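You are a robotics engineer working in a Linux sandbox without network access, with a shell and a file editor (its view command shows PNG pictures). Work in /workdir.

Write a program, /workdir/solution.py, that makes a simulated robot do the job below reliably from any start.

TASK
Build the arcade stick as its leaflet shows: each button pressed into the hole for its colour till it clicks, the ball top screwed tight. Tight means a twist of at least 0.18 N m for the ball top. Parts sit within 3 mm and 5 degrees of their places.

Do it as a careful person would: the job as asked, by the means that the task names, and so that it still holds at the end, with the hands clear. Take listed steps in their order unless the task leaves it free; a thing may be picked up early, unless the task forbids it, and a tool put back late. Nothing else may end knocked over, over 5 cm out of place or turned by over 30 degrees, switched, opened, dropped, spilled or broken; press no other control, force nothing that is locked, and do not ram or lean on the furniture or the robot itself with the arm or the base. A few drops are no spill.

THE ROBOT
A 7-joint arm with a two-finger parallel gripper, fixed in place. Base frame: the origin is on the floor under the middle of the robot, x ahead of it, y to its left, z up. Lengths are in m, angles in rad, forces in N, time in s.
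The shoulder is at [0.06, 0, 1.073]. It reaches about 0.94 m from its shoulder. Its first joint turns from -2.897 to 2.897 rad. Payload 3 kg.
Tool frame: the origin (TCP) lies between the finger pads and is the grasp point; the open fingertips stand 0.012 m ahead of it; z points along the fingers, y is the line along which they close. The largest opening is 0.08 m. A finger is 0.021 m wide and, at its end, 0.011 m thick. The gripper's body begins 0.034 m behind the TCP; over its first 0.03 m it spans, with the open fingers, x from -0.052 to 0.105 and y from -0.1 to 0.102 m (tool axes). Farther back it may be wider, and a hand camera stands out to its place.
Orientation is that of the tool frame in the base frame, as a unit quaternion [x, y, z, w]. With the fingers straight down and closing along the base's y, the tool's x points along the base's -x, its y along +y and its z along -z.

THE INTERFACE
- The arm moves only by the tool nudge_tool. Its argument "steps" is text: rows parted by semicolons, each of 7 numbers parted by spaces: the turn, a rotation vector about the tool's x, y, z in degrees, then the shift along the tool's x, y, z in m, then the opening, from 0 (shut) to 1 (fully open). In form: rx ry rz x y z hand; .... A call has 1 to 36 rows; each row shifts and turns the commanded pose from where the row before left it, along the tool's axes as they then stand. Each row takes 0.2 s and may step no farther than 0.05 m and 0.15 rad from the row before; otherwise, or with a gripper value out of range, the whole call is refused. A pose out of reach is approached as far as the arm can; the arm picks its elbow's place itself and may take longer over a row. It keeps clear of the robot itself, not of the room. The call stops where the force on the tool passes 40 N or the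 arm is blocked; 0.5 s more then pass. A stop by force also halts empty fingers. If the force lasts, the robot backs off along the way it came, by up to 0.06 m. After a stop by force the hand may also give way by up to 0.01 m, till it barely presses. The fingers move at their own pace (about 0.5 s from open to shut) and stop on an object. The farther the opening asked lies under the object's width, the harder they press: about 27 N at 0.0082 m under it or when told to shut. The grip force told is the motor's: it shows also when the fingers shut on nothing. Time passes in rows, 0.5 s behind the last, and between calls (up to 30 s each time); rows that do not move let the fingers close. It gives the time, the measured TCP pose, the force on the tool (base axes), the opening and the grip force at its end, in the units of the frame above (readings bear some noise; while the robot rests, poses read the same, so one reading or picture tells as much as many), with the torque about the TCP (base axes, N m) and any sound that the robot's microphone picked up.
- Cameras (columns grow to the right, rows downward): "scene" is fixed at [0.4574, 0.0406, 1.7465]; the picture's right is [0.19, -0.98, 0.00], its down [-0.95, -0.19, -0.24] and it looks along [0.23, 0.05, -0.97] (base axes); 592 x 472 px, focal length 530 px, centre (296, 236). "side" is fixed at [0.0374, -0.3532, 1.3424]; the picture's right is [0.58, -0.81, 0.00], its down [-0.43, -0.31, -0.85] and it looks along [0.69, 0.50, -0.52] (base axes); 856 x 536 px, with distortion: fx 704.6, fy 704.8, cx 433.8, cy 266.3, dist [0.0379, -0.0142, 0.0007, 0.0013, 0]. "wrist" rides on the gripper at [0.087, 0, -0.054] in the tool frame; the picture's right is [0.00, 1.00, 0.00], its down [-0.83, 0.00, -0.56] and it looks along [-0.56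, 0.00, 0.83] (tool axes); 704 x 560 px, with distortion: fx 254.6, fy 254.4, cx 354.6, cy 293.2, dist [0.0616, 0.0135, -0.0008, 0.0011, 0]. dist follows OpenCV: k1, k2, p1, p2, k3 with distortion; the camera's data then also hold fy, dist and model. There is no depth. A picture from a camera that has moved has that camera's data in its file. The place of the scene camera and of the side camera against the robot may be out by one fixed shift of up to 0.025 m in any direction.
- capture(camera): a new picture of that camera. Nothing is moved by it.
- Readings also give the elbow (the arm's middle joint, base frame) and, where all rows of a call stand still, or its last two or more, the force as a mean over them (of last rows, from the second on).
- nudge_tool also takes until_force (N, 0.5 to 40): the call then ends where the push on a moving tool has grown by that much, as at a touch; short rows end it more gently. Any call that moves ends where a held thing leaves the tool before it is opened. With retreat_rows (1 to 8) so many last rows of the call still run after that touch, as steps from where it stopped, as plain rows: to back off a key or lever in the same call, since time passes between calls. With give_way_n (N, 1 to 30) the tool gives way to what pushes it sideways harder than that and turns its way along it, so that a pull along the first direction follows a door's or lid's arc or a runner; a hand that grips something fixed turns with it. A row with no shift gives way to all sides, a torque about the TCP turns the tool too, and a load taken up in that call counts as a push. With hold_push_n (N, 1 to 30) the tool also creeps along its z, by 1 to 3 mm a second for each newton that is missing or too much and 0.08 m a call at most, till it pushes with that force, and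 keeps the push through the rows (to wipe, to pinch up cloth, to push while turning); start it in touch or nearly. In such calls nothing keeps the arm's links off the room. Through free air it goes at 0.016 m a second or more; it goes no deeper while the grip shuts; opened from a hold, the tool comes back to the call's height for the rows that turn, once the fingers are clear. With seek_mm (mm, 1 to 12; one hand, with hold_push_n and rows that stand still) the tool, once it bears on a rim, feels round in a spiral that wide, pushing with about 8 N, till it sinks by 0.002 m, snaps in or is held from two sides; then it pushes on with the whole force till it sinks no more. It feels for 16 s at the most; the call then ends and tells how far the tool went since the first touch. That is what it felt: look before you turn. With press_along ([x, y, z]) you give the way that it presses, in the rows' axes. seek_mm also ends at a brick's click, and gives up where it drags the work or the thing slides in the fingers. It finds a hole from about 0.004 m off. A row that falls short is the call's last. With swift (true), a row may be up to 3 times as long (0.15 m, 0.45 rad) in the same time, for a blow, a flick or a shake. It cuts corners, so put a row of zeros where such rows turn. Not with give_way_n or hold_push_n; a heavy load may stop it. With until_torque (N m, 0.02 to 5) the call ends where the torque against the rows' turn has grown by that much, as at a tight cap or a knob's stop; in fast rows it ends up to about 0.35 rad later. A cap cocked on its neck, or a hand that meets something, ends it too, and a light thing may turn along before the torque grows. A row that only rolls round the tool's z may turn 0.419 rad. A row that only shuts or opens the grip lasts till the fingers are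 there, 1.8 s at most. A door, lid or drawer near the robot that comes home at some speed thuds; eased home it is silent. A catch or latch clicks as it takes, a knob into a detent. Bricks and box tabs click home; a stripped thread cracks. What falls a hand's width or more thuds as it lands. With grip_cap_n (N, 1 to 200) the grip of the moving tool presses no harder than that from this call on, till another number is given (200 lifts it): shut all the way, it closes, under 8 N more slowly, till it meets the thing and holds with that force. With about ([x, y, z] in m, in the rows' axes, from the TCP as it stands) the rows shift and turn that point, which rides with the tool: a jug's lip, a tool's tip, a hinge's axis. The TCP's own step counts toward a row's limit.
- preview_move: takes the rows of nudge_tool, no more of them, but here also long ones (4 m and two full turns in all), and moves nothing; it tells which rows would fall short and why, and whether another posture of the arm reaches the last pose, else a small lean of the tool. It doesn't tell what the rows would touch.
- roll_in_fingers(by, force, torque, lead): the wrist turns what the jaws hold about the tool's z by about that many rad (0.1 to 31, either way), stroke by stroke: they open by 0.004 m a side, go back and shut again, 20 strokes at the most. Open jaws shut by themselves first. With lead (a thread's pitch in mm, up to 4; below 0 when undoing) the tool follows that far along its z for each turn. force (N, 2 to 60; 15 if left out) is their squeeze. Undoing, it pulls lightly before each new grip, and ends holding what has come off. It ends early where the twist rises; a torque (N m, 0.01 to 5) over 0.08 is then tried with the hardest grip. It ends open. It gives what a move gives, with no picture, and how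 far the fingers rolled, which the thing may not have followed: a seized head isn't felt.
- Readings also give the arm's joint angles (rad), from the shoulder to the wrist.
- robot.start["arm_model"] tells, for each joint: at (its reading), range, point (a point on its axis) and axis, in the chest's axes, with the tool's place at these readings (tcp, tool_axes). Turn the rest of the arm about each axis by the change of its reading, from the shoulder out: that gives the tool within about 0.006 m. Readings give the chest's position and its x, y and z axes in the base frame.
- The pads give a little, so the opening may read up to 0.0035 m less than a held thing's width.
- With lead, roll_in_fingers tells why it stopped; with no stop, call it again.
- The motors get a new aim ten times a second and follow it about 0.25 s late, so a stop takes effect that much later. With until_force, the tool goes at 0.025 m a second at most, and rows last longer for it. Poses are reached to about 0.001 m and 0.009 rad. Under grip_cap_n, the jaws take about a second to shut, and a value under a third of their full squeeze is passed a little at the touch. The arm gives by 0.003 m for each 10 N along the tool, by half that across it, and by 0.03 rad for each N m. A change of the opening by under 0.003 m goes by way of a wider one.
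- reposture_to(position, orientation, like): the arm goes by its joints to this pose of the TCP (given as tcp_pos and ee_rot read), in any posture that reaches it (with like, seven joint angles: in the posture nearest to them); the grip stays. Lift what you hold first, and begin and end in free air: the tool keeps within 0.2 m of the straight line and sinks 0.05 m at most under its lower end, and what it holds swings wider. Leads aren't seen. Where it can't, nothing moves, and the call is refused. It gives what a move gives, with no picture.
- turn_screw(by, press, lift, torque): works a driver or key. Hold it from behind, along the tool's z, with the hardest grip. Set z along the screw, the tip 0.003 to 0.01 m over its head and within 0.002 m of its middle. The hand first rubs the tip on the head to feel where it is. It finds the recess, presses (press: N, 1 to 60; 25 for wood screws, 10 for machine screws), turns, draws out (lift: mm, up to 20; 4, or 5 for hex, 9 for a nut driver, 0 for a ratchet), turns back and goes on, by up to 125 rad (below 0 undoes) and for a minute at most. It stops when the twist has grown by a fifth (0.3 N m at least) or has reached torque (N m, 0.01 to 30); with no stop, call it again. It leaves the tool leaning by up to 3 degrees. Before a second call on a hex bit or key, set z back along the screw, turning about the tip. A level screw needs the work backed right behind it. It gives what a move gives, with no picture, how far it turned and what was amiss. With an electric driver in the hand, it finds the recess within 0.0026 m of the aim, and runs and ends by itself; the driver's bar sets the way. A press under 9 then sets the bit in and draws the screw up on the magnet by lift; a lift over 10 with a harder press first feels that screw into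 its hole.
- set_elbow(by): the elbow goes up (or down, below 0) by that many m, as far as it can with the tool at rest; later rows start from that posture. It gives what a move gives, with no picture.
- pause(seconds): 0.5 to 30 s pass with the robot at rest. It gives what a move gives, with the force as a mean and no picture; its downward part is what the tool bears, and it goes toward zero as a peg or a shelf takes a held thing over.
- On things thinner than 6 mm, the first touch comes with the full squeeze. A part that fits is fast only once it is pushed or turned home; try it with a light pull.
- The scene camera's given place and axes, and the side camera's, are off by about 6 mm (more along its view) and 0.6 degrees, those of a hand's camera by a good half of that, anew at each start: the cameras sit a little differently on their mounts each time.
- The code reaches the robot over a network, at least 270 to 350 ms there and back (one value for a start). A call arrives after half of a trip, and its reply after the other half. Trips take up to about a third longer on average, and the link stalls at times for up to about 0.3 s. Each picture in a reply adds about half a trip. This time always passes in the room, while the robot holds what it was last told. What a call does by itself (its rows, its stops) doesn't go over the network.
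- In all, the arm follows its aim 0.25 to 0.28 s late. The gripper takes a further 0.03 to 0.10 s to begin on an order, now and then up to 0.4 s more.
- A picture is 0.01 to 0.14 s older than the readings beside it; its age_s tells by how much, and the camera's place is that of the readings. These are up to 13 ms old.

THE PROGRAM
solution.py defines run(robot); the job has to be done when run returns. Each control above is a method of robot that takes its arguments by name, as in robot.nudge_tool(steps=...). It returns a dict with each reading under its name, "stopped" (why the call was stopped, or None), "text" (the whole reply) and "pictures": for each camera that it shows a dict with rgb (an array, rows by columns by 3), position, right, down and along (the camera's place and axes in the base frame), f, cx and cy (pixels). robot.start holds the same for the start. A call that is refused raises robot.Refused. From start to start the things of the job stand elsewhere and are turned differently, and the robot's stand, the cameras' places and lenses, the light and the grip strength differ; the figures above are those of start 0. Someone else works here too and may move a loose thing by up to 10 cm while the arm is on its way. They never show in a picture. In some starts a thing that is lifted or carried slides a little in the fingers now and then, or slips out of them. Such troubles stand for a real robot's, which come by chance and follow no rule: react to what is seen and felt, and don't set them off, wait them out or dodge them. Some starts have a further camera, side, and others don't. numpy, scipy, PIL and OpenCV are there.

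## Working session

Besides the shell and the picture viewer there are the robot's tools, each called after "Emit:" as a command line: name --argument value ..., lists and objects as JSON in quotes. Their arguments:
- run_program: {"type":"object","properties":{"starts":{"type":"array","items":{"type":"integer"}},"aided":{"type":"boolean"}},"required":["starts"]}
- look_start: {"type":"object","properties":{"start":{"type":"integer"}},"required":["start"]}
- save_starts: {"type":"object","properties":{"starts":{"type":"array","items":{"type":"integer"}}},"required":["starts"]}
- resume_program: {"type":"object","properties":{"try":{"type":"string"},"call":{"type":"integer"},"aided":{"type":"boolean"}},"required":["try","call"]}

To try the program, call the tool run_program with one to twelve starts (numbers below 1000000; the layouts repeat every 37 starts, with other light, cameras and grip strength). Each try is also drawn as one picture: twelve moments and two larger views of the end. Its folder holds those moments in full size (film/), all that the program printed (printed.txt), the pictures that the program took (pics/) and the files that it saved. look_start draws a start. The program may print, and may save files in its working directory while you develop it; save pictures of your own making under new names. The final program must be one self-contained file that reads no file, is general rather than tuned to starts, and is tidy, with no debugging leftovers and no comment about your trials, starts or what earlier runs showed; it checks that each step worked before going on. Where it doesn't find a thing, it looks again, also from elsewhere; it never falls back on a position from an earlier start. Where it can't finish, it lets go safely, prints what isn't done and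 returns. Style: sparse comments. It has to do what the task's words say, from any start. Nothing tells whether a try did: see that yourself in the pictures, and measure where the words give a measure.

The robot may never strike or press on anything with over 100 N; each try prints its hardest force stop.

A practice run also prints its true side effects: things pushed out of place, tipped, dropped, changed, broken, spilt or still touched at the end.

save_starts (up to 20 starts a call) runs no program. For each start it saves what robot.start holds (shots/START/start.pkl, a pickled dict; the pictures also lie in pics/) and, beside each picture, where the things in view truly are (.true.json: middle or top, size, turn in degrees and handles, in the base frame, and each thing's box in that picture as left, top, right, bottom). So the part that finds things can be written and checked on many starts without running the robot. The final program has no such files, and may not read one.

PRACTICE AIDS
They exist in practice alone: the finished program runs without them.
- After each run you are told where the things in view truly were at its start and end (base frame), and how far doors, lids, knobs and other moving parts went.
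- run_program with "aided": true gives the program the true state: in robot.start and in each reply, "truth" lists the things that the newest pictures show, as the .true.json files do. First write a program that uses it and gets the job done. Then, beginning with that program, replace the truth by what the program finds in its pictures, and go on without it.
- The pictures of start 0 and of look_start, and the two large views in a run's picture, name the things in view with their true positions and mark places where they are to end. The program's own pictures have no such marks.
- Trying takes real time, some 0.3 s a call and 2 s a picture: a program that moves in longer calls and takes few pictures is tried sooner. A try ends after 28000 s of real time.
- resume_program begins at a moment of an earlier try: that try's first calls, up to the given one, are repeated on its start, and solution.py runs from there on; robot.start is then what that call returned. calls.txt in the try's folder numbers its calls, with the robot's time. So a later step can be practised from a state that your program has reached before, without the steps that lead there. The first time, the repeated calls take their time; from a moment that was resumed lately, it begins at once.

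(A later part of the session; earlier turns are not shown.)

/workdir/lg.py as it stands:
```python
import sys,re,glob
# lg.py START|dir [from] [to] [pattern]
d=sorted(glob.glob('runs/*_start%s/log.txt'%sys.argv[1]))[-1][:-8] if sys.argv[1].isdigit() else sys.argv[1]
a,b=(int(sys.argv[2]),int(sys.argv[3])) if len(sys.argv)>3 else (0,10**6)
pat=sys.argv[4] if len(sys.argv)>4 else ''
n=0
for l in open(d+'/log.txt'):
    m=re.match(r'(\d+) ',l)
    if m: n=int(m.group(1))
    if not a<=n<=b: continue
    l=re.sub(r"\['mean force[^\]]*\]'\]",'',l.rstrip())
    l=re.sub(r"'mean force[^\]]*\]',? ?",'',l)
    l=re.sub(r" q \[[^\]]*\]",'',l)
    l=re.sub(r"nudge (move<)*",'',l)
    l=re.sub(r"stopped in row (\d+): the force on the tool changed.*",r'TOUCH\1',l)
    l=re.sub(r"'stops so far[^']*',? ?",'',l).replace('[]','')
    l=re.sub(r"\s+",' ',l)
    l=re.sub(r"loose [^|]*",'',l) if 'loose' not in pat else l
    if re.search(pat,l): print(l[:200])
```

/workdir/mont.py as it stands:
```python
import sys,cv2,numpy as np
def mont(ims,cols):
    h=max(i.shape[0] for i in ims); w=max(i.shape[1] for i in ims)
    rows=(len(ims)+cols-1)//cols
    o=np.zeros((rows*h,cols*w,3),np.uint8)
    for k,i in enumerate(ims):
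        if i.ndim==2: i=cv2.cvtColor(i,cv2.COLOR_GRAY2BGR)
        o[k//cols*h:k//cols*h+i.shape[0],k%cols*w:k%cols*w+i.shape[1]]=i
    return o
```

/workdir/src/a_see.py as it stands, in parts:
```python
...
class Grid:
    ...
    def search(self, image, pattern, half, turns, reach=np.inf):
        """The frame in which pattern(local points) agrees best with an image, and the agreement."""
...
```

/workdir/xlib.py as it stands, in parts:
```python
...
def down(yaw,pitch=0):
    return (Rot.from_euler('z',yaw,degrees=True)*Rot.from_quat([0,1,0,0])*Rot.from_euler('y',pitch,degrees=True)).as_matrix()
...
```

Emit:
run_program --starts '[1,4,9,12,13,18]' --aided true

```text
start 1: the program ran to its end; ended at 3209 s after 822 calls; force stops 0; side effects: none; picture: runs/034_start1/film.png
truly, at the start (base frame, m): arcade stick case middle [0.551, 0.173, 0.786], turned -12.0 degrees; shaft sleeve middle [0.336, 0.428, 0.754], turned -54.0 degrees; dust washer middle [0.64, 0.437, 0.763], turned -74.0 degrees; arcade button middle [0.386, 0.383, 0.753], turned 100.0 degrees; arcade button middle [0.351, 0.2, 0.753], turned -160.0 degrees; arcade button middle [0.642, 0.587, 0.753], turned -119.0 degrees; arcade button middle [0.418, 0.535, 0.753], turned 43.0 degrees; arcade button middle [0.395, 0.445, 0.753], turned -135.0 degrees; arcade button middle [0.478, 0.459, 0.753], turned -155.0 degrees; arcade button middle [0.321, 0.303, 0.753], turned 129.0 degrees; arcade button middle [0.386, 0.6, 0.753], turned 5.0 degrees; small start button middle [0.493, 0.546, 0.753], turned -64.0 degrees; ball top middle [0.567, 0.506, 0.756], turned -106.0 degrees
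truly, at the end (base frame, m): arcade stick case middle [0.551, 0.173, 0.786], turned -12.0 degrees; shaft sleeve middle [0.467, 0.183, 0.808], turned 2.0 degrees; dust washer middle [0.597, 0.012, 0.741], turned 178.0 degrees; arcade button middle [0.554, 0.179, 0.789], turned 91.0 degrees; arcade button middle [0.59, 0.185, 0.789], turned -159.0 degrees; arcade button middle [0.539, 0.142, 0.789], turned 118.0 degrees; arcade button middle [0.575, 0.149, 0.789], turned 29.0 degrees; arcade button middle [0.625, 0.178, 0.789], turned 161.0 degrees; arcade button middle [0.659, 0.164, 0.789], turned -155.0 degrees; arcade button middle [0.61, 0.141, 0.789], turned -100.0 degrees; arcade button middle [0.644, 0.127, 0.789], turned -58.0 degrees; small start button middle [0.534, 0.245, 0.789], turned -65.0 degrees; ball top middle [0.567, 0.506, 0.756], turned -106.0 degrees; memory stick middle [0.498, -0.033, 0.769], turned -90.0 degrees; glue stick middle [0.725, 0.015, 0.788], turned -90.0 degrees; graphics card middle [0.621, -0.129, 0.805], turned -90.0 degrees
again@64: DROP teal desk
again@138: DROP purple desk
again@206: DROP purple case
again@279: DROP yellow desk
again@329: DROP teal case
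again@419: DROP orange desk
again@455: the button does not click
again@494: the fingers missed the part
again@578: DROP sleeve case
again@641: DROP washer case
again@661: the fingers missed the part
again@695: the fingers missed the part
again@733: the fingers missed the part
again@755: something is in the way
again@777: something is in the way
again@799: something is in the way
again@821: something is in the way
Stopped: something is in the way.
Not done: washer, ball
calls 822 pics 265 simt 3208.9 cpu 908

start 4: the program ran to its end; ended at 2887 s after 728 calls; force stops 3, the hardest at 40 N; side effects: none; picture: runs/034_start4/film.png
truly, at the start (base frame, m): arcade stick case middle [0.441, 0.195, 0.786], turned -89.0 degrees; shaft sleeve middle [0.682, 0.452, 0.754], turned 176.0 degrees; dust washer middle [0.618, 0.435, 0.763], turned -90.0 degrees; arcade button middle [0.47, 0.472, 0.753], turned 133.0 degrees; arcade button middle [0.378, 0.39, 0.753], turned 105.0 degrees; arcade button middle [0.693, 0.392, 0.753], turned -167.0 degrees; arcade button middle [0.352, 0.479, 0.753], turned -84.0 degrees; arcade button middle [0.412, 0.526, 0.753], turned -88.0 degrees; arcade button middle [0.673, 0.226, 0.753], turned 126.0 degrees; arcade button middle [0.538, 0.48, 0.753], turned -6.0 degrees; arcade button middle [0.451, 0.401, 0.753], turned -101.0 degrees; small start button middle [0.351, 0.565, 0.753], turned 21.0 degrees; ball top middle [0.409, 0.598, 0.756], turned 118.0 degrees
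truly, at the end (base frame, m): arcade stick case middle [0.439, 0.194, 0.786], turned -88.0 degrees; shaft sleeve middle [0.429, 0.278, 0.808], turned 140.0 degrees; dust washer middle [0.429, 0.278, 0.795], turned -89.0 degrees; arcade button middle [0.445, 0.192, 0.789], turned 103.0 degrees; arcade button middle [0.417, 0.093, 0.789], turned 111.0 degrees; arcade button middle [0.461, 0.123, 0.789], turned -135.0 degrees; arcade button middle [0.421, 0.165, 0.789], turned 131.0 degrees; arcade button middle [0.406, 0.198, 0.789], turned -145.0 degrees; arcade button middle [0.456, 0.087, 0.789], turned 178.0 degrees; arcade button middle [0.422, 0.129, 0.789], turned 0.0 degrees; arcade button middle [0.46, 0.159, 0.789], turned -78.0 degrees; small start button middle [0.504, 0.228, 0.789], turned 22.0 degrees; ball top middle [0.429, 0.279, 0.838], turned -125.0 degrees; peg stand middle [0.618, 0.44, 0.753], turned -90.0 degrees; thumb nut middle [0.375, -0.03, 0.762], turned -90.0 degrees; memory stick middle [0.498, -0.031, 0.769], turned -90.0 degrees
again@64: DROP teal desk
again@135: DROP purple case
again@204: DROP yellow case
again@270: DROP purple desk
again@320: DROP yellow desk
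again@445: DROP sleeve case
again@467: the part slipped out of the fingers
again@535: DROP washer desk
again@598: DROP ball case
The arcade stick is built.
calls 728 pics 212 simt 2886.6 cpu 724

start 9: the program ran to its end; ended at 535 s after 167 calls; force stops 0; side effects: none; picture: runs/034_start9/film.png
truly, at the start (base frame, m): arcade stick case middle [0.429, 0.206, 0.786], turned -88.0 degrees; shaft sleeve middle [0.675, 0.454, 0.754], turned 1.0 degrees; dust washer middle [0.608, 0.44, 0.763], turned -92.0 degrees; arcade button middle [0.395, 0.605, 0.753], turned -138.0 degrees; arcade button middle [0.432, 0.483, 0.753], turned 141.0 degrees; arcade button middle [0.701, 0.403, 0.753], turned 153.0 degrees; arcade button middle [0.345, 0.45, 0.753], turned -51.0 degrees; arcade button middle [0.403, 0.546, 0.753], turned -82.0 degrees; arcade button middle [0.54, 0.425, 0.753], turned -84.0 degrees; arcade button middle [0.599, 0.604, 0.753], turned -64.0 degrees; arcade button middle [0.524, 0.511, 0.753], turned 163.0 degrees; small start button middle [0.373, 0.395, 0.753], turned -7.0 degrees; ball top middle [0.605, 0.24, 0.756], turned -138.0 degrees; peg stand middle [0.609, 0.445, 0.753], turned -92.0 degrees; thumb nut middle [0.375, -0.03, 0.762], turned -90.0 degrees
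truly, at the end (base frame, m): arcade stick case middle [0.429, 0.206, 0.786], turned -88.0 degrees; shaft sleeve middle [0.675, 0.454, 0.754], turned 1.0 degrees; dust washer middle [0.608, 0.44, 0.763], turned -92.0 degrees; arcade button middle [0.395, 0.605, 0.753], turned -138.0 degrees; arcade button middle [0.432, 0.483, 0.753], turned 141.0 degrees; arcade button middle [0.701, 0.403, 0.753], turned 153.0 degrees; arcade button middle [0.345, 0.45, 0.753], turned -51.0 degrees; arcade button middle [0.403, 0.546, 0.753], turned -82.0 degrees; arcade button middle [0.54, 0.425, 0.753], turned -84.0 degrees; arcade button middle [0.599, 0.604, 0.753], turned -64.0 degrees; arcade button middle [0.524, 0.511, 0.753], turned 163.0 degrees; small start button middle [0.494, 0.242, 0.799], turned -24.0 degrees; ball top middle [0.605, 0.24, 0.756], turned -138.0 degrees; peg stand middle [0.609, 0.445, 0.753], turned -92.0 degrees; memory stick middle [0.498, -0.031, 0.769], turned -90.0 degrees; thumb nut middle [0.375, -0.03, 0.762], turned -90.0 degrees
again@45: DROP start case
again@62: the button does not click
again@79: the button does not click
again@96: the button does not click
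again@113: the button does not click
again@130: the button does not click
again@148: the button does not click
again@166: the button does not click
Stopped: the button does not click.
Not done: start button, teal button, orange button, purple button, yellow button, purple button, yellow button, teal button, orange button, sleeve, washer, ball
calls 167 pics 61 simt 535.0 cpu 153

start 12: the program ran to its end; ended at 4209 s after 1006 calls; force stops 1, the hardest at 40 N; side effects: none; picture: runs/034_start12/film.png
truly, at the start (base frame, m): arcade stick case middle [0.353, 0.386, 0.786], turned -42.0 degrees; shaft sleeve middle [0.178, 0.66, 0.754], turned -77.0 degrees; dust washer middle [0.253, 0.716, 0.763], turned -45.0 degrees; arcade button middle [0.084, 0.621, 0.753], turned 134.0 degrees; arcade button middle [0.158, 0.464, 0.753], turned 134.0 degrees; arcade button middle [0.158, 0.551, 0.753], turned 177.0 degrees; arcade button middle [0.0, 0.619, 0.753], turned 55.0 degrees; arcade button middle [0.071, 0.493, 0.753], turned -67.0 degrees; arcade button middle [0.492, 0.499, 0.753], turned -165.0 degrees; arcade button middle [0.024, 0.557, 0.753], turned 147.0 degrees; arcade button middle [0.134, 0.797, 0.753], turned 136.0 degrees; small start button middle [0.126, 0.402, 0.753], turned -173.0 degrees; ball top middle [0.107, 0.703, 0.756], turned -170.0 degrees; peg stand middle [0.249, 0.72, 0.753], turned -45.0 degrees
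truly, at the end (base frame, m): arcade stick case middle [0.353, 0.386, 0.786], turned -42.0 degrees; shaft sleeve middle [0.178, 0.66, 0.754], turned -77.0 degrees; dust washer middle [0.253, 0.716, 0.763], turned -45.0 degrees; arcade button middle [0.359, 0.389, 0.789], turned 134.0 degrees; arcade button middle [0.135, 0.56, 0.753], turned 17.0 degrees; arcade button middle [0.419, 0.352, 0.789], turned 77.0 degrees; arcade button middle [0.442, 0.324, 0.789], turned 58.0 degrees; arcade button middle [0.327, 0.365, 0.789], turned -67.0 degrees; arcade button middle [0.361, 0.352, 0.789], turned 70.0 degrees; arcade button middle [0.388, 0.328, 0.789], turned 61.0 degrees; arcade button middle [0.393, 0.377, 0.789], turned 145.0 degrees; small start button middle [0.374, 0.456, 0.789], turned -170.0 degrees; ball top middle [0.108, 0.703, 0.756], turned -170.0 degrees; peg stand middle [0.25, 0.72, 0.753], turned -45.0 degrees; leaflet middle [0.502, 0.755, 0.873], turned -43.0 degrees
again@83: DROP orange desk
again@158: DROP purple desk
again@206: DROP yellow case
again@302: DROP yellow case
again@396: DROP teal case
again@625: the part cannot be stood up
again@824: the part cannot be stood up
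Stopped: too long for practice.
Not done: orange button, sleeve, washer, ball
calls 1006 pics 288 simt 4209.0 cpu 1257

start 13: the program ran to its end; ended at 4207 s after 985 calls; force stops 1, the hardest at 40 N; side effects: none; picture: runs/034_start13/film.png
truly, at the start (base frame, m): arcade stick case middle [0.479, 0.18, 0.786], turned 12.0 degrees; shaft sleeve middle [0.543, 0.488, 0.754], turned -159.0 degrees; dust washer middle [0.62, 0.435, 0.763], turned -90.0 degrees; arcade button middle [0.617, 0.596, 0.753], turned 99.0 degrees; arcade button middle [0.495, 0.51, 0.753], turned -23.0 degrees; arcade button middle [0.552, 0.58, 0.753], turned 125.0 degrees; arcade button middle [0.413, 0.484, 0.753], turned 12.0 degrees; arcade button middle [0.343, 0.54, 0.753], turned 153.0 degrees; arcade button middle [0.678, 0.581, 0.753], turned -94.0 degrees; arcade button middle [0.41, 0.56, 0.753], turned -57.0 degrees; arcade button middle [0.433, 0.389, 0.753], turned -78.0 degrees; small start button middle [0.532, 0.403, 0.753], turned 49.0 degrees; ball top middle [0.486, 0.593, 0.756], turned -111.0 degrees; memory stick middle [0.498, -0.031, 0.769], turned -90.0 degrees; thumb nut middle [0.375, -0.03, 0.762], turned -90.0 degrees; thumb nut middle [0.375, -0.066, 0.762], turned -90.0 degrees
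truly, at the end (base frame, m): arcade stick case middle [0.479, 0.18, 0.786], turned 12.0 degrees; shaft sleeve middle [0.543, 0.488, 0.754], turned -159.0 degrees; dust washer middle [0.62, 0.435, 0.763], turned -90.0 degrees; arcade button middle [0.403, 0.406, 0.753], turned 113.0 degrees; arcade button middle [0.495, 0.51, 0.753], turned -23.0 degrees; arcade button middle [0.481, 0.146, 0.789], turned 3.0 degrees; arcade button middle [0.581, 0.215, 0.789], turned 12.0 degrees; arcade button middle [0.545, 0.214, 0.789], turned 109.0 degrees; arcade button middle [0.511, 0.167, 0.789], turned -112.0 degrees; arcade button middle [0.48, 0.186, 0.789], turned -90.0 degrees; arcade button middle [0.51, 0.207, 0.789], turned -86.0 degrees; small start button middle [0.434, 0.238, 0.789], turned 49.0 degrees; ball top middle [0.486, 0.593, 0.756], turned -111.0 degrees; peg stand middle [0.62, 0.44, 0.753], turned -90.0 degrees; leaflet middle [0.78, 0.305, 0.873], turned -93.0 degrees; thumb nut middle [0.375, -0.03, 0.762], turned -90.0 degrees
again@62: DROP teal case
again@120: DROP orange case
again@217: DROP purple case
again@290: DROP yellow desk
again@372: DROP teal case
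again@430: the button does not click
again@602: the part cannot be stood up
again@801: the part cannot be stood up
Stopped: too long for practice.
Not done: teal button, orange button, sleeve, washer, ball
calls 985 pics 294 simt 4207.3 cpu 1432

start 18: the program ran to its end; ended at 493 s after 118 calls; force stops 0; side effects: none; picture: runs/034_start18/film.png
truly, at the start (base frame, m): arcade stick case middle [0.397, 0.365, 0.786], turned -35.0 degrees; shaft sleeve middle [0.536, 0.514, 0.754], turned -112.0 degrees; dust washer middle [0.3, 0.703, 0.763], turned -47.0 degrees; arcade button middle [0.107, 0.663, 0.753], turned -163.0 degrees; arcade button middle [0.27, 0.554, 0.753], turned -14.0 degrees; arcade button middle [0.261, 0.638, 0.753], turned -176.0 degrees; arcade button middle [0.151, 0.595, 0.753], turned -154.0 degrees; arcade button middle [0.202, 0.669, 0.753], turned 4.0 degrees; arcade button middle [0.171, 0.731, 0.753], turned -109.0 degrees; arcade button middle [0.08, 0.555, 0.753], turned 144.0 degrees; arcade button middle [0.189, 0.514, 0.753], turned -176.0 degrees; small start button middle [0.283, 0.823, 0.753], turned 86.0 degrees; ball top middle [0.455, 0.617, 0.756], turned 151.0 degrees; thumb nut middle [0.499, 0.173, 0.762], turned -45.0 degrees
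truly, at the end (base frame, m): arcade stick case middle [0.397, 0.365, 0.786], turned -35.0 degrees; shaft sleeve middle [0.536, 0.514, 0.754], turned -112.0 degrees; dust washer middle [0.3, 0.703, 0.763], turned -47.0 degrees; arcade button middle [0.107, 0.663, 0.753], turned -163.0 degrees; arcade button middle [0.27, 0.554, 0.753], turned -14.0 degrees; arcade button middle [0.261, 0.638, 0.753], turned -176.0 degrees; arcade button middle [0.151, 0.595, 0.753], turned -154.0 degrees; arcade button middle [0.202, 0.669, 0.753], turned 4.0 degrees; arcade button middle [0.171, 0.731, 0.753], turned -109.0 degrees; arcade button middle [0.08, 0.555, 0.753], turned 144.0 degrees; arcade button middle [0.189, 0.514, 0.753], turned -176.0 degrees; small start button middle [0.105, -0.19, 0.059], turned -48.0 degrees; ball top middle [0.455, 0.617, 0.756], turned 151.0 degrees; processor middle [0.617, 0.066, 0.76], turned -45.0 degrees; water block middle [0.692, 0.161, 0.767], turned -45.0 degrees; thumb nut middle [0.575, 0.097, 0.762], turned -45.0 degrees
again@52: DROP start case
Stopped: no start part can be found.
Not done: start button, teal button, orange button, purple button, yellow button, purple button, yellow button, teal button, orange button, sleeve, washer, ball
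calls 118 pics 53 simt 493.0 cpu 232
```

```bash
cd /workdir && cat > tl.py <<'EOF'
import sys,re,glob
# tl.py START [from to]: compact timeline
d=sorted(glob.glob('runs/*_start%s/log.txt'%sys.argv[1]))[-1]
a,b=(int(sys.argv[2]),int(sys.argv[3])) if len(sys.argv)>3 else (0,10**6)
n=0;out=[];on=len(sys.argv)>3;near=plan='';look=''
for l in open(d):
    m=re.match(r'(\d+) ',l)
    if m: n=int(m.group(1))
    if not a<=n<=b: continue
    if l.startswith('!!!!'): out.append('\n%d %s:'%(n,l[13:].strip())); on=True; continue
    if not on: continue
    if 'LOOK' in l: look=re.search(r'#\d+',l).group(0); m=re.search(r'held .*tilt(\d+)',l); held=m.group(1) if m else None
    if 'STRAY' in l: out.append('STRAY%s(%s)'%(look,re.sub(r'\] \[[^\]]*\]',']',re.sub(r'\s+',' ',l.split(None,2)[2].strip()))))
    m=re.search(r'loose (.*?) +(ball tilt.*)?\| near (\w+) .*err\[(.*)\] tilt(\d+)',l)
    if m: near='%s %s t%s e%.0f'%(look,','.join(w for w in m.group(1).split() if w[:2]==m.group(3)[:2]),m.group(5),sum(float(x)**2 for x in m.group(4).split())**.5)
    m=re.search(r'plan .* pitch (-?\d+)',l)
    if m: plan=m.group(1)
    if re.match(r'\d+ nudge pick<',l): out.append('PICK[%s p%s %s]'%(near,plan,re.search(r'w[\d.]+',l).group(0)))
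    if 'let_go<set_down' in l: out.append('down(p%s)'%plan)
    if 'let_go<insert' in l: out.append('INSERT')
    if 'seek<' in l: out.append('seek')
    if 'snap' in l or ('let_go<insert' in l and not 'press' in l and False): out.append('snap'); on=len(sys.argv)>3
print(' '.join(out))
EOF
for s in 1 4 9; do echo "== $s"; python tl.py $s; done
```

```text
== 1

64 DROP teal desk: STRAY#27(None) PICK[#32 te93,te98 t0 e1 p0 w31.2] INSERT snap 
138 DROP purple desk: STRAY#48(None) PICK[#53 pu98,pu95 t0 e1 p0 w30.9] INSERT snap 
206 DROP purple case: STRAY#66([ -2.8 -30.6 4.3] match 0.98 tilt 0 err[ 1.5 -0.4 -1.8] tilt34) PICK[#68 pu98 t34 e2 p0 w31.6] down(p0) PICK[#78 pu97,pu0 t0 e2 p0 w31.5] INSERT snap 
279 DROP yellow desk: STRAY#87(None) PICK[#93 ye97 t0 e1 p0 w31.4] seek INSERT snap 
329 DROP teal case: STRAY#102(None) PICK[#111 te98L t83 e1 p0 w25.3] down(p-1) PICK[#116 te95L t83 e1 p40 w31.6] down(p-30) PICK[#121 te92 t0 e1 p0 w31.0] INSERT snap 
419 DROP orange desk: STRAY#130(None) PICK[#135 or94 t83 e3 p0 w32.4] INSERT 
455 the button does not click: STRAY#142([101.1 -27.4 -2.5] match 0.90 tilt 0 err[ 0.7 -1.5 -5.5] tilt59) PICK[#144 or90 t59 e6 p-30 w32.4] down(p-30) PICK[#149 or92 t83 e3 p0 w25.4] PICK[#149 or92 t83 e3 p0 w43.8] 
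494 the fingers missed the part: STRAY#154(None) PICK[#159 or92L t83 e0 p25 w31.4] down(p31) PICK[#165 or93L t83 e0 p50 w31.6] down(p-30) PICK[#170 or92 t0 e1 p0 w31.3] INSERT snap 
578 DROP sleeve case: STRAY#179([-83.6 -27.3 5.5] match 0.92 tilt 87 err[ 0.3 -0. -1.5] tilt90) PICK[#181 sl92L,sl76L t90 e2 p-35 w13.1] down(p50) PICK[#188 sl99,sl76L t0 e1 p0 w13.1] INSERT PICK[#193 wa91 t0 e1 p0 w38.3] 
641 DROP washer case: STRAY#198([ 80.3 -3.3 -11.7] match 0.92 tilt 68 err[ 6.6 11.4 -20.7] tilt0) PICK[#200 wa91L t0 e25 p-25 w0.2] PICK[#200 wa91L t0 e25 p-25 w54.5] 
661 the fingers missed the part: STRAY#205(None) PICK[#213 wa96 t0 e1 p5 w0.0] PICK[#213 wa96 t0 e1 p5 w46.8] 
695 the fingers missed the part: STRAY#218(None) PICK[#228 wa92 t0 e1 p5 w0.0] PICK[#228 wa92 t0 e1 p5 w47.0] 
733 the fingers missed the part: STRAY#233(None) 
755 something is in the way: STRAY#242(None) 
777 something is in the way: STRAY#251(None) 
799 something is in the way: STRAY#260(None) 
821 something is in the way:
== 4

64 DROP teal desk: STRAY#27(None) PICK[#32 te95,te99 t0 e1 p5 w31.6] seek INSERT snap 
135 DROP purple case: STRAY#45([34.9 17.9 24.5] match 0.93 tilt 0 err[ 0.3 -1.4 4. ] tilt0) PICK[#47 pu94,pu93 t0 e4 p0 w31.6] down(p0) PICK[#51 pu92,pu94 t0 e1 p-5 w31.7] INSERT snap 
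204 DROP yellow case: STRAY#61([ 95.8 -44.3 15.6] match 0.86 tilt 0 err[ 0.2 -0.2 3.1] tilt0) PICK[#64 ye97,ye85 t0 e3 p0 w31.7] down(p0) PICK[#69 ye88,ye97 t0 e2 p0 w32.0] seek INSERT snap 
270 DROP purple desk: STRAY#78(None) PICK[#83 pu95 t0 e1 p0 w31.7] seek INSERT snap 
320 DROP yellow desk: STRAY#92(None) PICK[#101 ye94L t83 e1 p-30 w31.8] down(p45) PICK[#108 ye98 t0 e1 p0 w31.4] INSERT snap 
445 DROP sleeve case: STRAY#127([-13. 68. 5.7] match 0.90 tilt 84 err[-0. -0.3 -0.8] tilt90) PICK[#129 sl90L,sl72? t90 e1 p-35 w12.6] 
467 the part slipped out of the fingers: STRAY#134([19.6 36.8 5.9] match 0.88 tilt 89 err[-0.5 -0.3 -0.6] tilt90) PICK[#136 sl88L,sl72L?,sl72? t90 e1 p45 w12.7] down(p-35) PICK[#144 sl99 t0 e1 p0 w13.4] seek INSERT PICK[#149 wa94 t0 e1 p0 w38.6] 
535 DROP washer desk: STRAY#154(None) PICK[#159 wa93 t0 e2 p0 w38.2] seek INSERT PICK[#164 ba98 t0 e2 p-20 w33.3] down(p-20) PICK[#168 ba99 t0 e1 p0 w33.1] 
598 DROP ball case: STRAY#173(None) PICK[#178 ba98 t147 e2 p50 w32.6] down(p-30) PICK[#200 ba96 t58 e2 p-5 w33.0] down(p30) PICK[#207 ba96 t0 e1 p0 w33.2] seek
== 9

45 DROP start case: STRAY#23(None) 
62 the button does not click: STRAY#29(None) 
79 the button does not click: STRAY#35(None) 
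96 the button does not click: STRAY#41(None) 
113 the button does not click: STRAY#47(None) 
130 the button does not click: STRAY#53(None) 
148 the button does not click: STRAY#59(None) 
166 the button does not click:
```

```bash
cd /workdir && for s in 12 13 18; do echo "== $s"; python tl.py $s | cut -c1-900; done
```

```text
== 12

83 DROP orange desk: STRAY#31(None) PICK[#36 or94,or94 t144 e4 p0 w28.2] down(p-35) PICK[#40 or97,or0L? t0 e1 p-30 w31.6] seek INSERT snap 
158 DROP purple desk: STRAY#52(None) PICK[#57 pu100,pu100 t0 e1 p0 w31.1] seek INSERT snap 
206 DROP yellow case: STRAY#66([ 65.3 -17.9 2. ] match 0.93 tilt 0 err[ 0.9 0.9 -3.1] tilt34) PICK[#68 ye93,ye93 t34 e3 p0 w31.3] down(p0) PICK[#72 ye95,ye92? t0 e1 p-10 w31.1] seek INSERT snap 
302 DROP yellow case: STRAY#88([ 30.2 -17.6 2.8] match 0.95 tilt 0 err[ 1. 0.2 -3.3] tilt35) PICK[#90 ye94 t35 e3 p0 w28.7] down(p50) PICK[#98 ye96L t83 e1 p-25 w31.6] down(p50) PICK[#103 ye97 t0 e1 p0 w31.1] INSERT snap 
396 DROP teal case: STRAY#112([-37.3 -9.3 16.4] match 0.93 tilt 0 err[0.5 0.7 3.2] tilt0) PICK[#114 te93 t0 e3 p0 w31.8] down(p0) PICK[#118 te93 t0 e1 p5 w31.2] INSERT snap 
625 the part cannot be stood up: STRAY#175(None) PICK[#183 or98 t180 e1 p0 w27.9] down(p-35) PICK[#189 or94 t180 e1 p0 w28.2] down(p50) PICK[#194 or94 t180 e1 p0 w28.0] down(p50) PICK[#199 or94 t180 e0 p0 w27.9] down(p-35) PICK[#208 or95 t180 e0 p0 w28.0] down(p-35) PICK[#215 or94 t180 e1 p0 w27.9] down(p-35) PICK[#221 or95 t180 e1 p0 w28.0] down(p50) PICK[#226 or99 t180 e1 p0 w28.0] down(p50) 
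824 the part cannot be stood up: STRAY#234(None) PICK[#242 or98 t180 e1 p0 w28.1] down(p-35) PICK[#249 or95 t180 e1 p0 w28.0] down(p50) PICK[#256 or95 t180 e1 p0 w28.1] down(p-35) PICK[#264 or95 t180 e1 p0 w28.3] down(p-35) PICK[#272 or95 t180 e1 p0 w27.9] down(p50) PICK[#277 or94 t180 e1 p0 w28.2] down(p50) PICK[#282 or94 t180 e1 p0 w28.1] down(p-35)
== 13

62 DROP teal case: STRAY#26([103.1 30.5 14.9] match 0.96 tilt 0 err[-0.3 0.4 1.4] tilt0) PICK[#28 te96,te95 t0 e1 p0 w31.7] down(p0) PICK[#32 te91,te96 t0 e0 p0 w32.0] seek INSERT snap 
120 DROP orange case: STRAY#41([42.6 33.5 15.9] match 0.87 tilt 0 err[-0.2 -0.3 2.3] tilt0) PICK[#43 or94,or87 t0 e2 p0 w31.4] down(p0) PICK[#47 or89,or94 t0 e0 p0 w31.6] INSERT snap 
217 DROP purple case: STRAY#66([ 6.9 -46.6 16.1] match 0.92 tilt 0 err[-1.2 1.1 2.6] tilt0) PICK[#68 pu92 t0 e3 p0 w31.8] down(p0) PICK[#72 pu91 t0 e1 p0 w31.6] INSERT snap 
290 DROP yellow desk: STRAY#86(None) PICK[#97 ye95L t83 e1 p-30 w31.7] down(p50) PICK[#103 ye97 t0 e1 p0 w31.7] INSERT snap 
372 DROP teal case: STRAY#112(None) PICK[#120 te97 t83 e3 p15 w31.5] down(p15) PICK[#124 te96 t83 e4 p0 w31.4] INSERT 
430 the button does not click: STRAY#131([ 63. -19.9 4.8] match 0.99 tilt 0 err[-0.1 0.7 -0.7] tilt143) PICK[#133 te98 t143 e1 p0 w29.7] down(p0) PICK[#138 te95 t180 e1 p0 w28.3] down(p-35) PICK[#144 te97 t180 e1 p0 w28.6] down(p-35) PICK[#150 te97 t180 e0 p0 w28.6] down(p-35) PICK[#156 te97 t180 e1 p0 w28.5] down(p-35) PICK[#163 te97 t180 e0 p0 w28.2] down(p50) PICK[#168 te95 t180 e1 p0 w28.6] down(p50) PICK[#173 te95,te0L? t180 e1 p0 w28.3] down(p50) 
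602 the part cannot be stood up: STRAY#181(None) PICK[#186 te94 t180 e1 p0 w28.0] down(p50) PICK[#195 te94,te0L? t180 e1 p0 w28.3] down(p50) PICK[#201 te94 t180 e1 p0 w28.2] down(p-35) PICK[#207 te94 t180 e1 p0 w28.3] down(p50) PICK[#214 te95,te0L? t180 e2 p0 w28.5] down(p-35) PICK[#223 te97 t180 e1 p0 w28.4] down(p50) PICK[#228 te95 t180 e1 p0 w28.5] down(p-35) PICK[#234 te94 t180 e1 p0 w28.3] down(p50) 
801 the part cannot be stood up: STRAY#241(None) PICK[#246 te94 t180 e1 p0 w28.4] down(p50) PICK[#255 te94 t180 e1 p0 w28.4] down(p45) PICK[#260 te94,te0L? t180 e0 p0 w28.6] down(p-35) PICK[#269 te95 t180 e1 p0 w28.4] down(p50) PICK[#275 te94,te0L? t180 e1 p0 w28.4] down(p50) PICK[#281 te95 t180 e1 p0 w28.5] down(p45) PICK[#286 te94 t180 e1 p0 w28.4] down(p-35)
== 18

52 DROP start case: STRAY#26(None)
```

```bash
cd /workdir
python rp.py 9 21,22,23 150,50,550,400; cp v/a.png v/b.png; python rp.py 1 196,197,198,212,213,228 100,50,600,450; python - <<'EOF'
import cv2,numpy as np
a,b=cv2.imread('/workdir/v/a.png'),cv2.imread('/workdir/v/b.png'); cv2.imwrite('/workdir/v/a.png',np.vstack([b,a]))
EOF
python lg.py 1 686 696 | cut -c1-170; python lg.py 1 748 756 | cut -c1-170
```

```text
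686 LOOK #211 ['view_from_above', 'look_at_case'] cpu737
 case True [551.9 172.5 794. ] [ 0.9 -0.5] 
 NOPLAN [562.5 13. 758.7] 882
 NOPLAN [562.5 13. 758.7] 882
 plan [563.1 18. 755.8] spin 81 pitch 5 legs 4 gaps [99 1 37 99 1 99 46 1 99 99]
687 close_in t2662 rows 13 [563.3 18.9 880. ] F [-0.3, -0.6, -0.5] Mz -0.02 w46.7 
688 LOOK #212 ['close_in', 'pick'] cpu742
 case True [551.7 172.9 794. ] [ 0.7 -0.1] | near washer [562.5 13. 741.4] err[ 0.5 -1. 0.4] tilt0
 NOPLAN [562.5 13. 758.7] 882
 NOPLAN [562.5 13. 758.7] 882
 plan [563.1 17.9 755.8] spin 81 pitch 5 legs 4 gaps [99 0 37 99 1 99 46 1 99 99]
689 feel<close_in t2677 rows 36 [562.7 18.1 813.9] F [-0.1, 0.7, -0.4] Mz 0.01 w46.7 
690 feel<close_in t2681 rows 17 [562.5 18.5 785.1] F [-0.3, 0.1, 0.4] Mz -0.05 w46.7 
691 LOOK #213 ['close_in', 'pick'] cpu748
 case DOUBT [551.7 172.9 794. ] [ 0.7 -0.1] | near washer [562.5 13. 741.4] err[ 0.5 -1. 0.4] tilt0
 NOPLAN [562.5 13. 758.7] 882
 NOPLAN [562.5 13. 758.7] 882
 plan [563.1 17.9 755.8] spin 81 pitch 5 legs 4 gaps [99 0 37 99 1 99 46 1 99 99]
692 feel<close_in t2694 rows 23 [563.3 17.5 754.8] F [0.6, -0.2, 0.0] Mz -0.01 w46.7 
693 feel<pick t2695 rows 36 [563.3 17.1 754. ] F [-0.2, 0.3, 1.7] Mz 0.01 w46.7 ["TOUCH5
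694 pick<pick_upright<bring t2697 rows 2 [563.2 17.7 754.7] F [0.0, 0.8, 2.9] Mz -0.01 w0.0 
695 pick<pick_upright<bring t2698 rows 2 [563.1 17.9 754.7] F [0.6, 1.1, 2.4] Mz 0.01 w46.8 
!!!! SETBACK the fingers missed the part
696 rise<recover t2702 rows 11 [563.1 17.7 878.9] F [0.3, 0.4, 0.2] Mz 0.04 w46.6 
748 travel t2918 rows 14 [467.2 182.8 930.6] F [-0.3, 0.1, -0.4] Mz 0.01 w47.0 
749 LOOK #235 ['view_from_above', 'is_in_place'] cpu826
 case True [552.2 172.9 794. ] [ 1.2 -0.1] 
 plan [467.9 183.1 930.4] spin 180 pitch 30 legs 4 gaps [99 99 99 99 99 99 93 99 83 99]
750 travel t2926 rows 23 [467.1 183. 930.6] F [-0.7, 0.1, 0.4] Mz -0.03 w47.0 
751 LOOK #236 ['view_from_above', 'is_in_place'] cpu828
 case True [551.6 172.7 794. ] [ 0.6 -0.3] 
 NOPLAN [597.1 10.5 758.7] 882
 NOPLAN [597.1 10.5 758.7] 882
 plan [597.1 10.5 754.9] spin 89 pitch 0 legs 4 gaps [99 -2 5 99 1 99 50 1 99 99]
752 close_in t2937 rows 21 [596.8 10.9 880.6] F [0.1, 0.4, 0.8] Mz -0.02 w47.0 
753 LOOK #237 ['close_in', 'pick'] cpu833
 case True [551.5 173. 794. ] [ 0.5 -0. ] | near washer [597.1 10.5 741.4] err[ 0.1 -1.5 0.4] tilt0
 NOPLAN [597.1 10.5 758.7] 882
 NOPLAN [597.1 10.5 758.7] 882
 plan [597.1 10.5 754.9] spin 89 pitch 0 legs 4 gaps [99 -1 5 99 1 99 50 2 99 99]
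754 feel<close_in t2950 rows 36 [596.7 11.2 813.5] F [-0.5, 0.4, 0.2] Mz -0.02 w47.0 
755 feel<close_in t2952 rows 17 [597.5 10.5 804.9] F [-1.3, 0.1, 1.5] Mz -0.05 w47.0 ["TOUCH7
!!!! SETBACK something is in the way
756 rise<recover t2955 rows 8 [596.7 10.5 882.1] F [0.9, -0.7, -0.4] Mz -0.02 w47.0 
```

```bash
cd /workdir && ls && wc -l src/*.py && ls runs | tail -20
```

```text
__pycache__
ba.py
bt.py
build.py
cal.pkl
d1.py
d10.py
d11.py
d12.py
d13.py
d14.py
d15.py
d2.py
d3.py
d4.py
d5.py
d6.py
d7.py
d8.py
d9.py
e1.py
ed.py
ev.py
fq.py
fr.py
fy.py
fz.py
lg.py
log.txt
m1.py
m2.py
m3.py
m4.py
m5.py
m6.py
m7.py
m8.py
mont.py
ortho.py
pics
q.py
q2.py
q3.py
q4.py
rp.py
runs
shots
show.py
sm.py
solution.py
src
src_030
src_033
st.py
start0
t1.py
t2.py
t3.py
t4.py
t5.py
tl.py
tr.py
v
xlib.py
   881 src/a_see.py
   182 src/b_arm.py
   741 src/c_job.py
    89 src/dbg.py
    21 src/exp.py
     1 src/oracle.py
  1915 total
031_start208
031_start227
031_start229
031_start236
032_start12
032_start3
033_start11
033_start222
033_start224
033_start225
033_start230
033_start238
033_start26
033_start32
034_start1
034_start12
034_start13
034_start18
034_start4
034_start9
```

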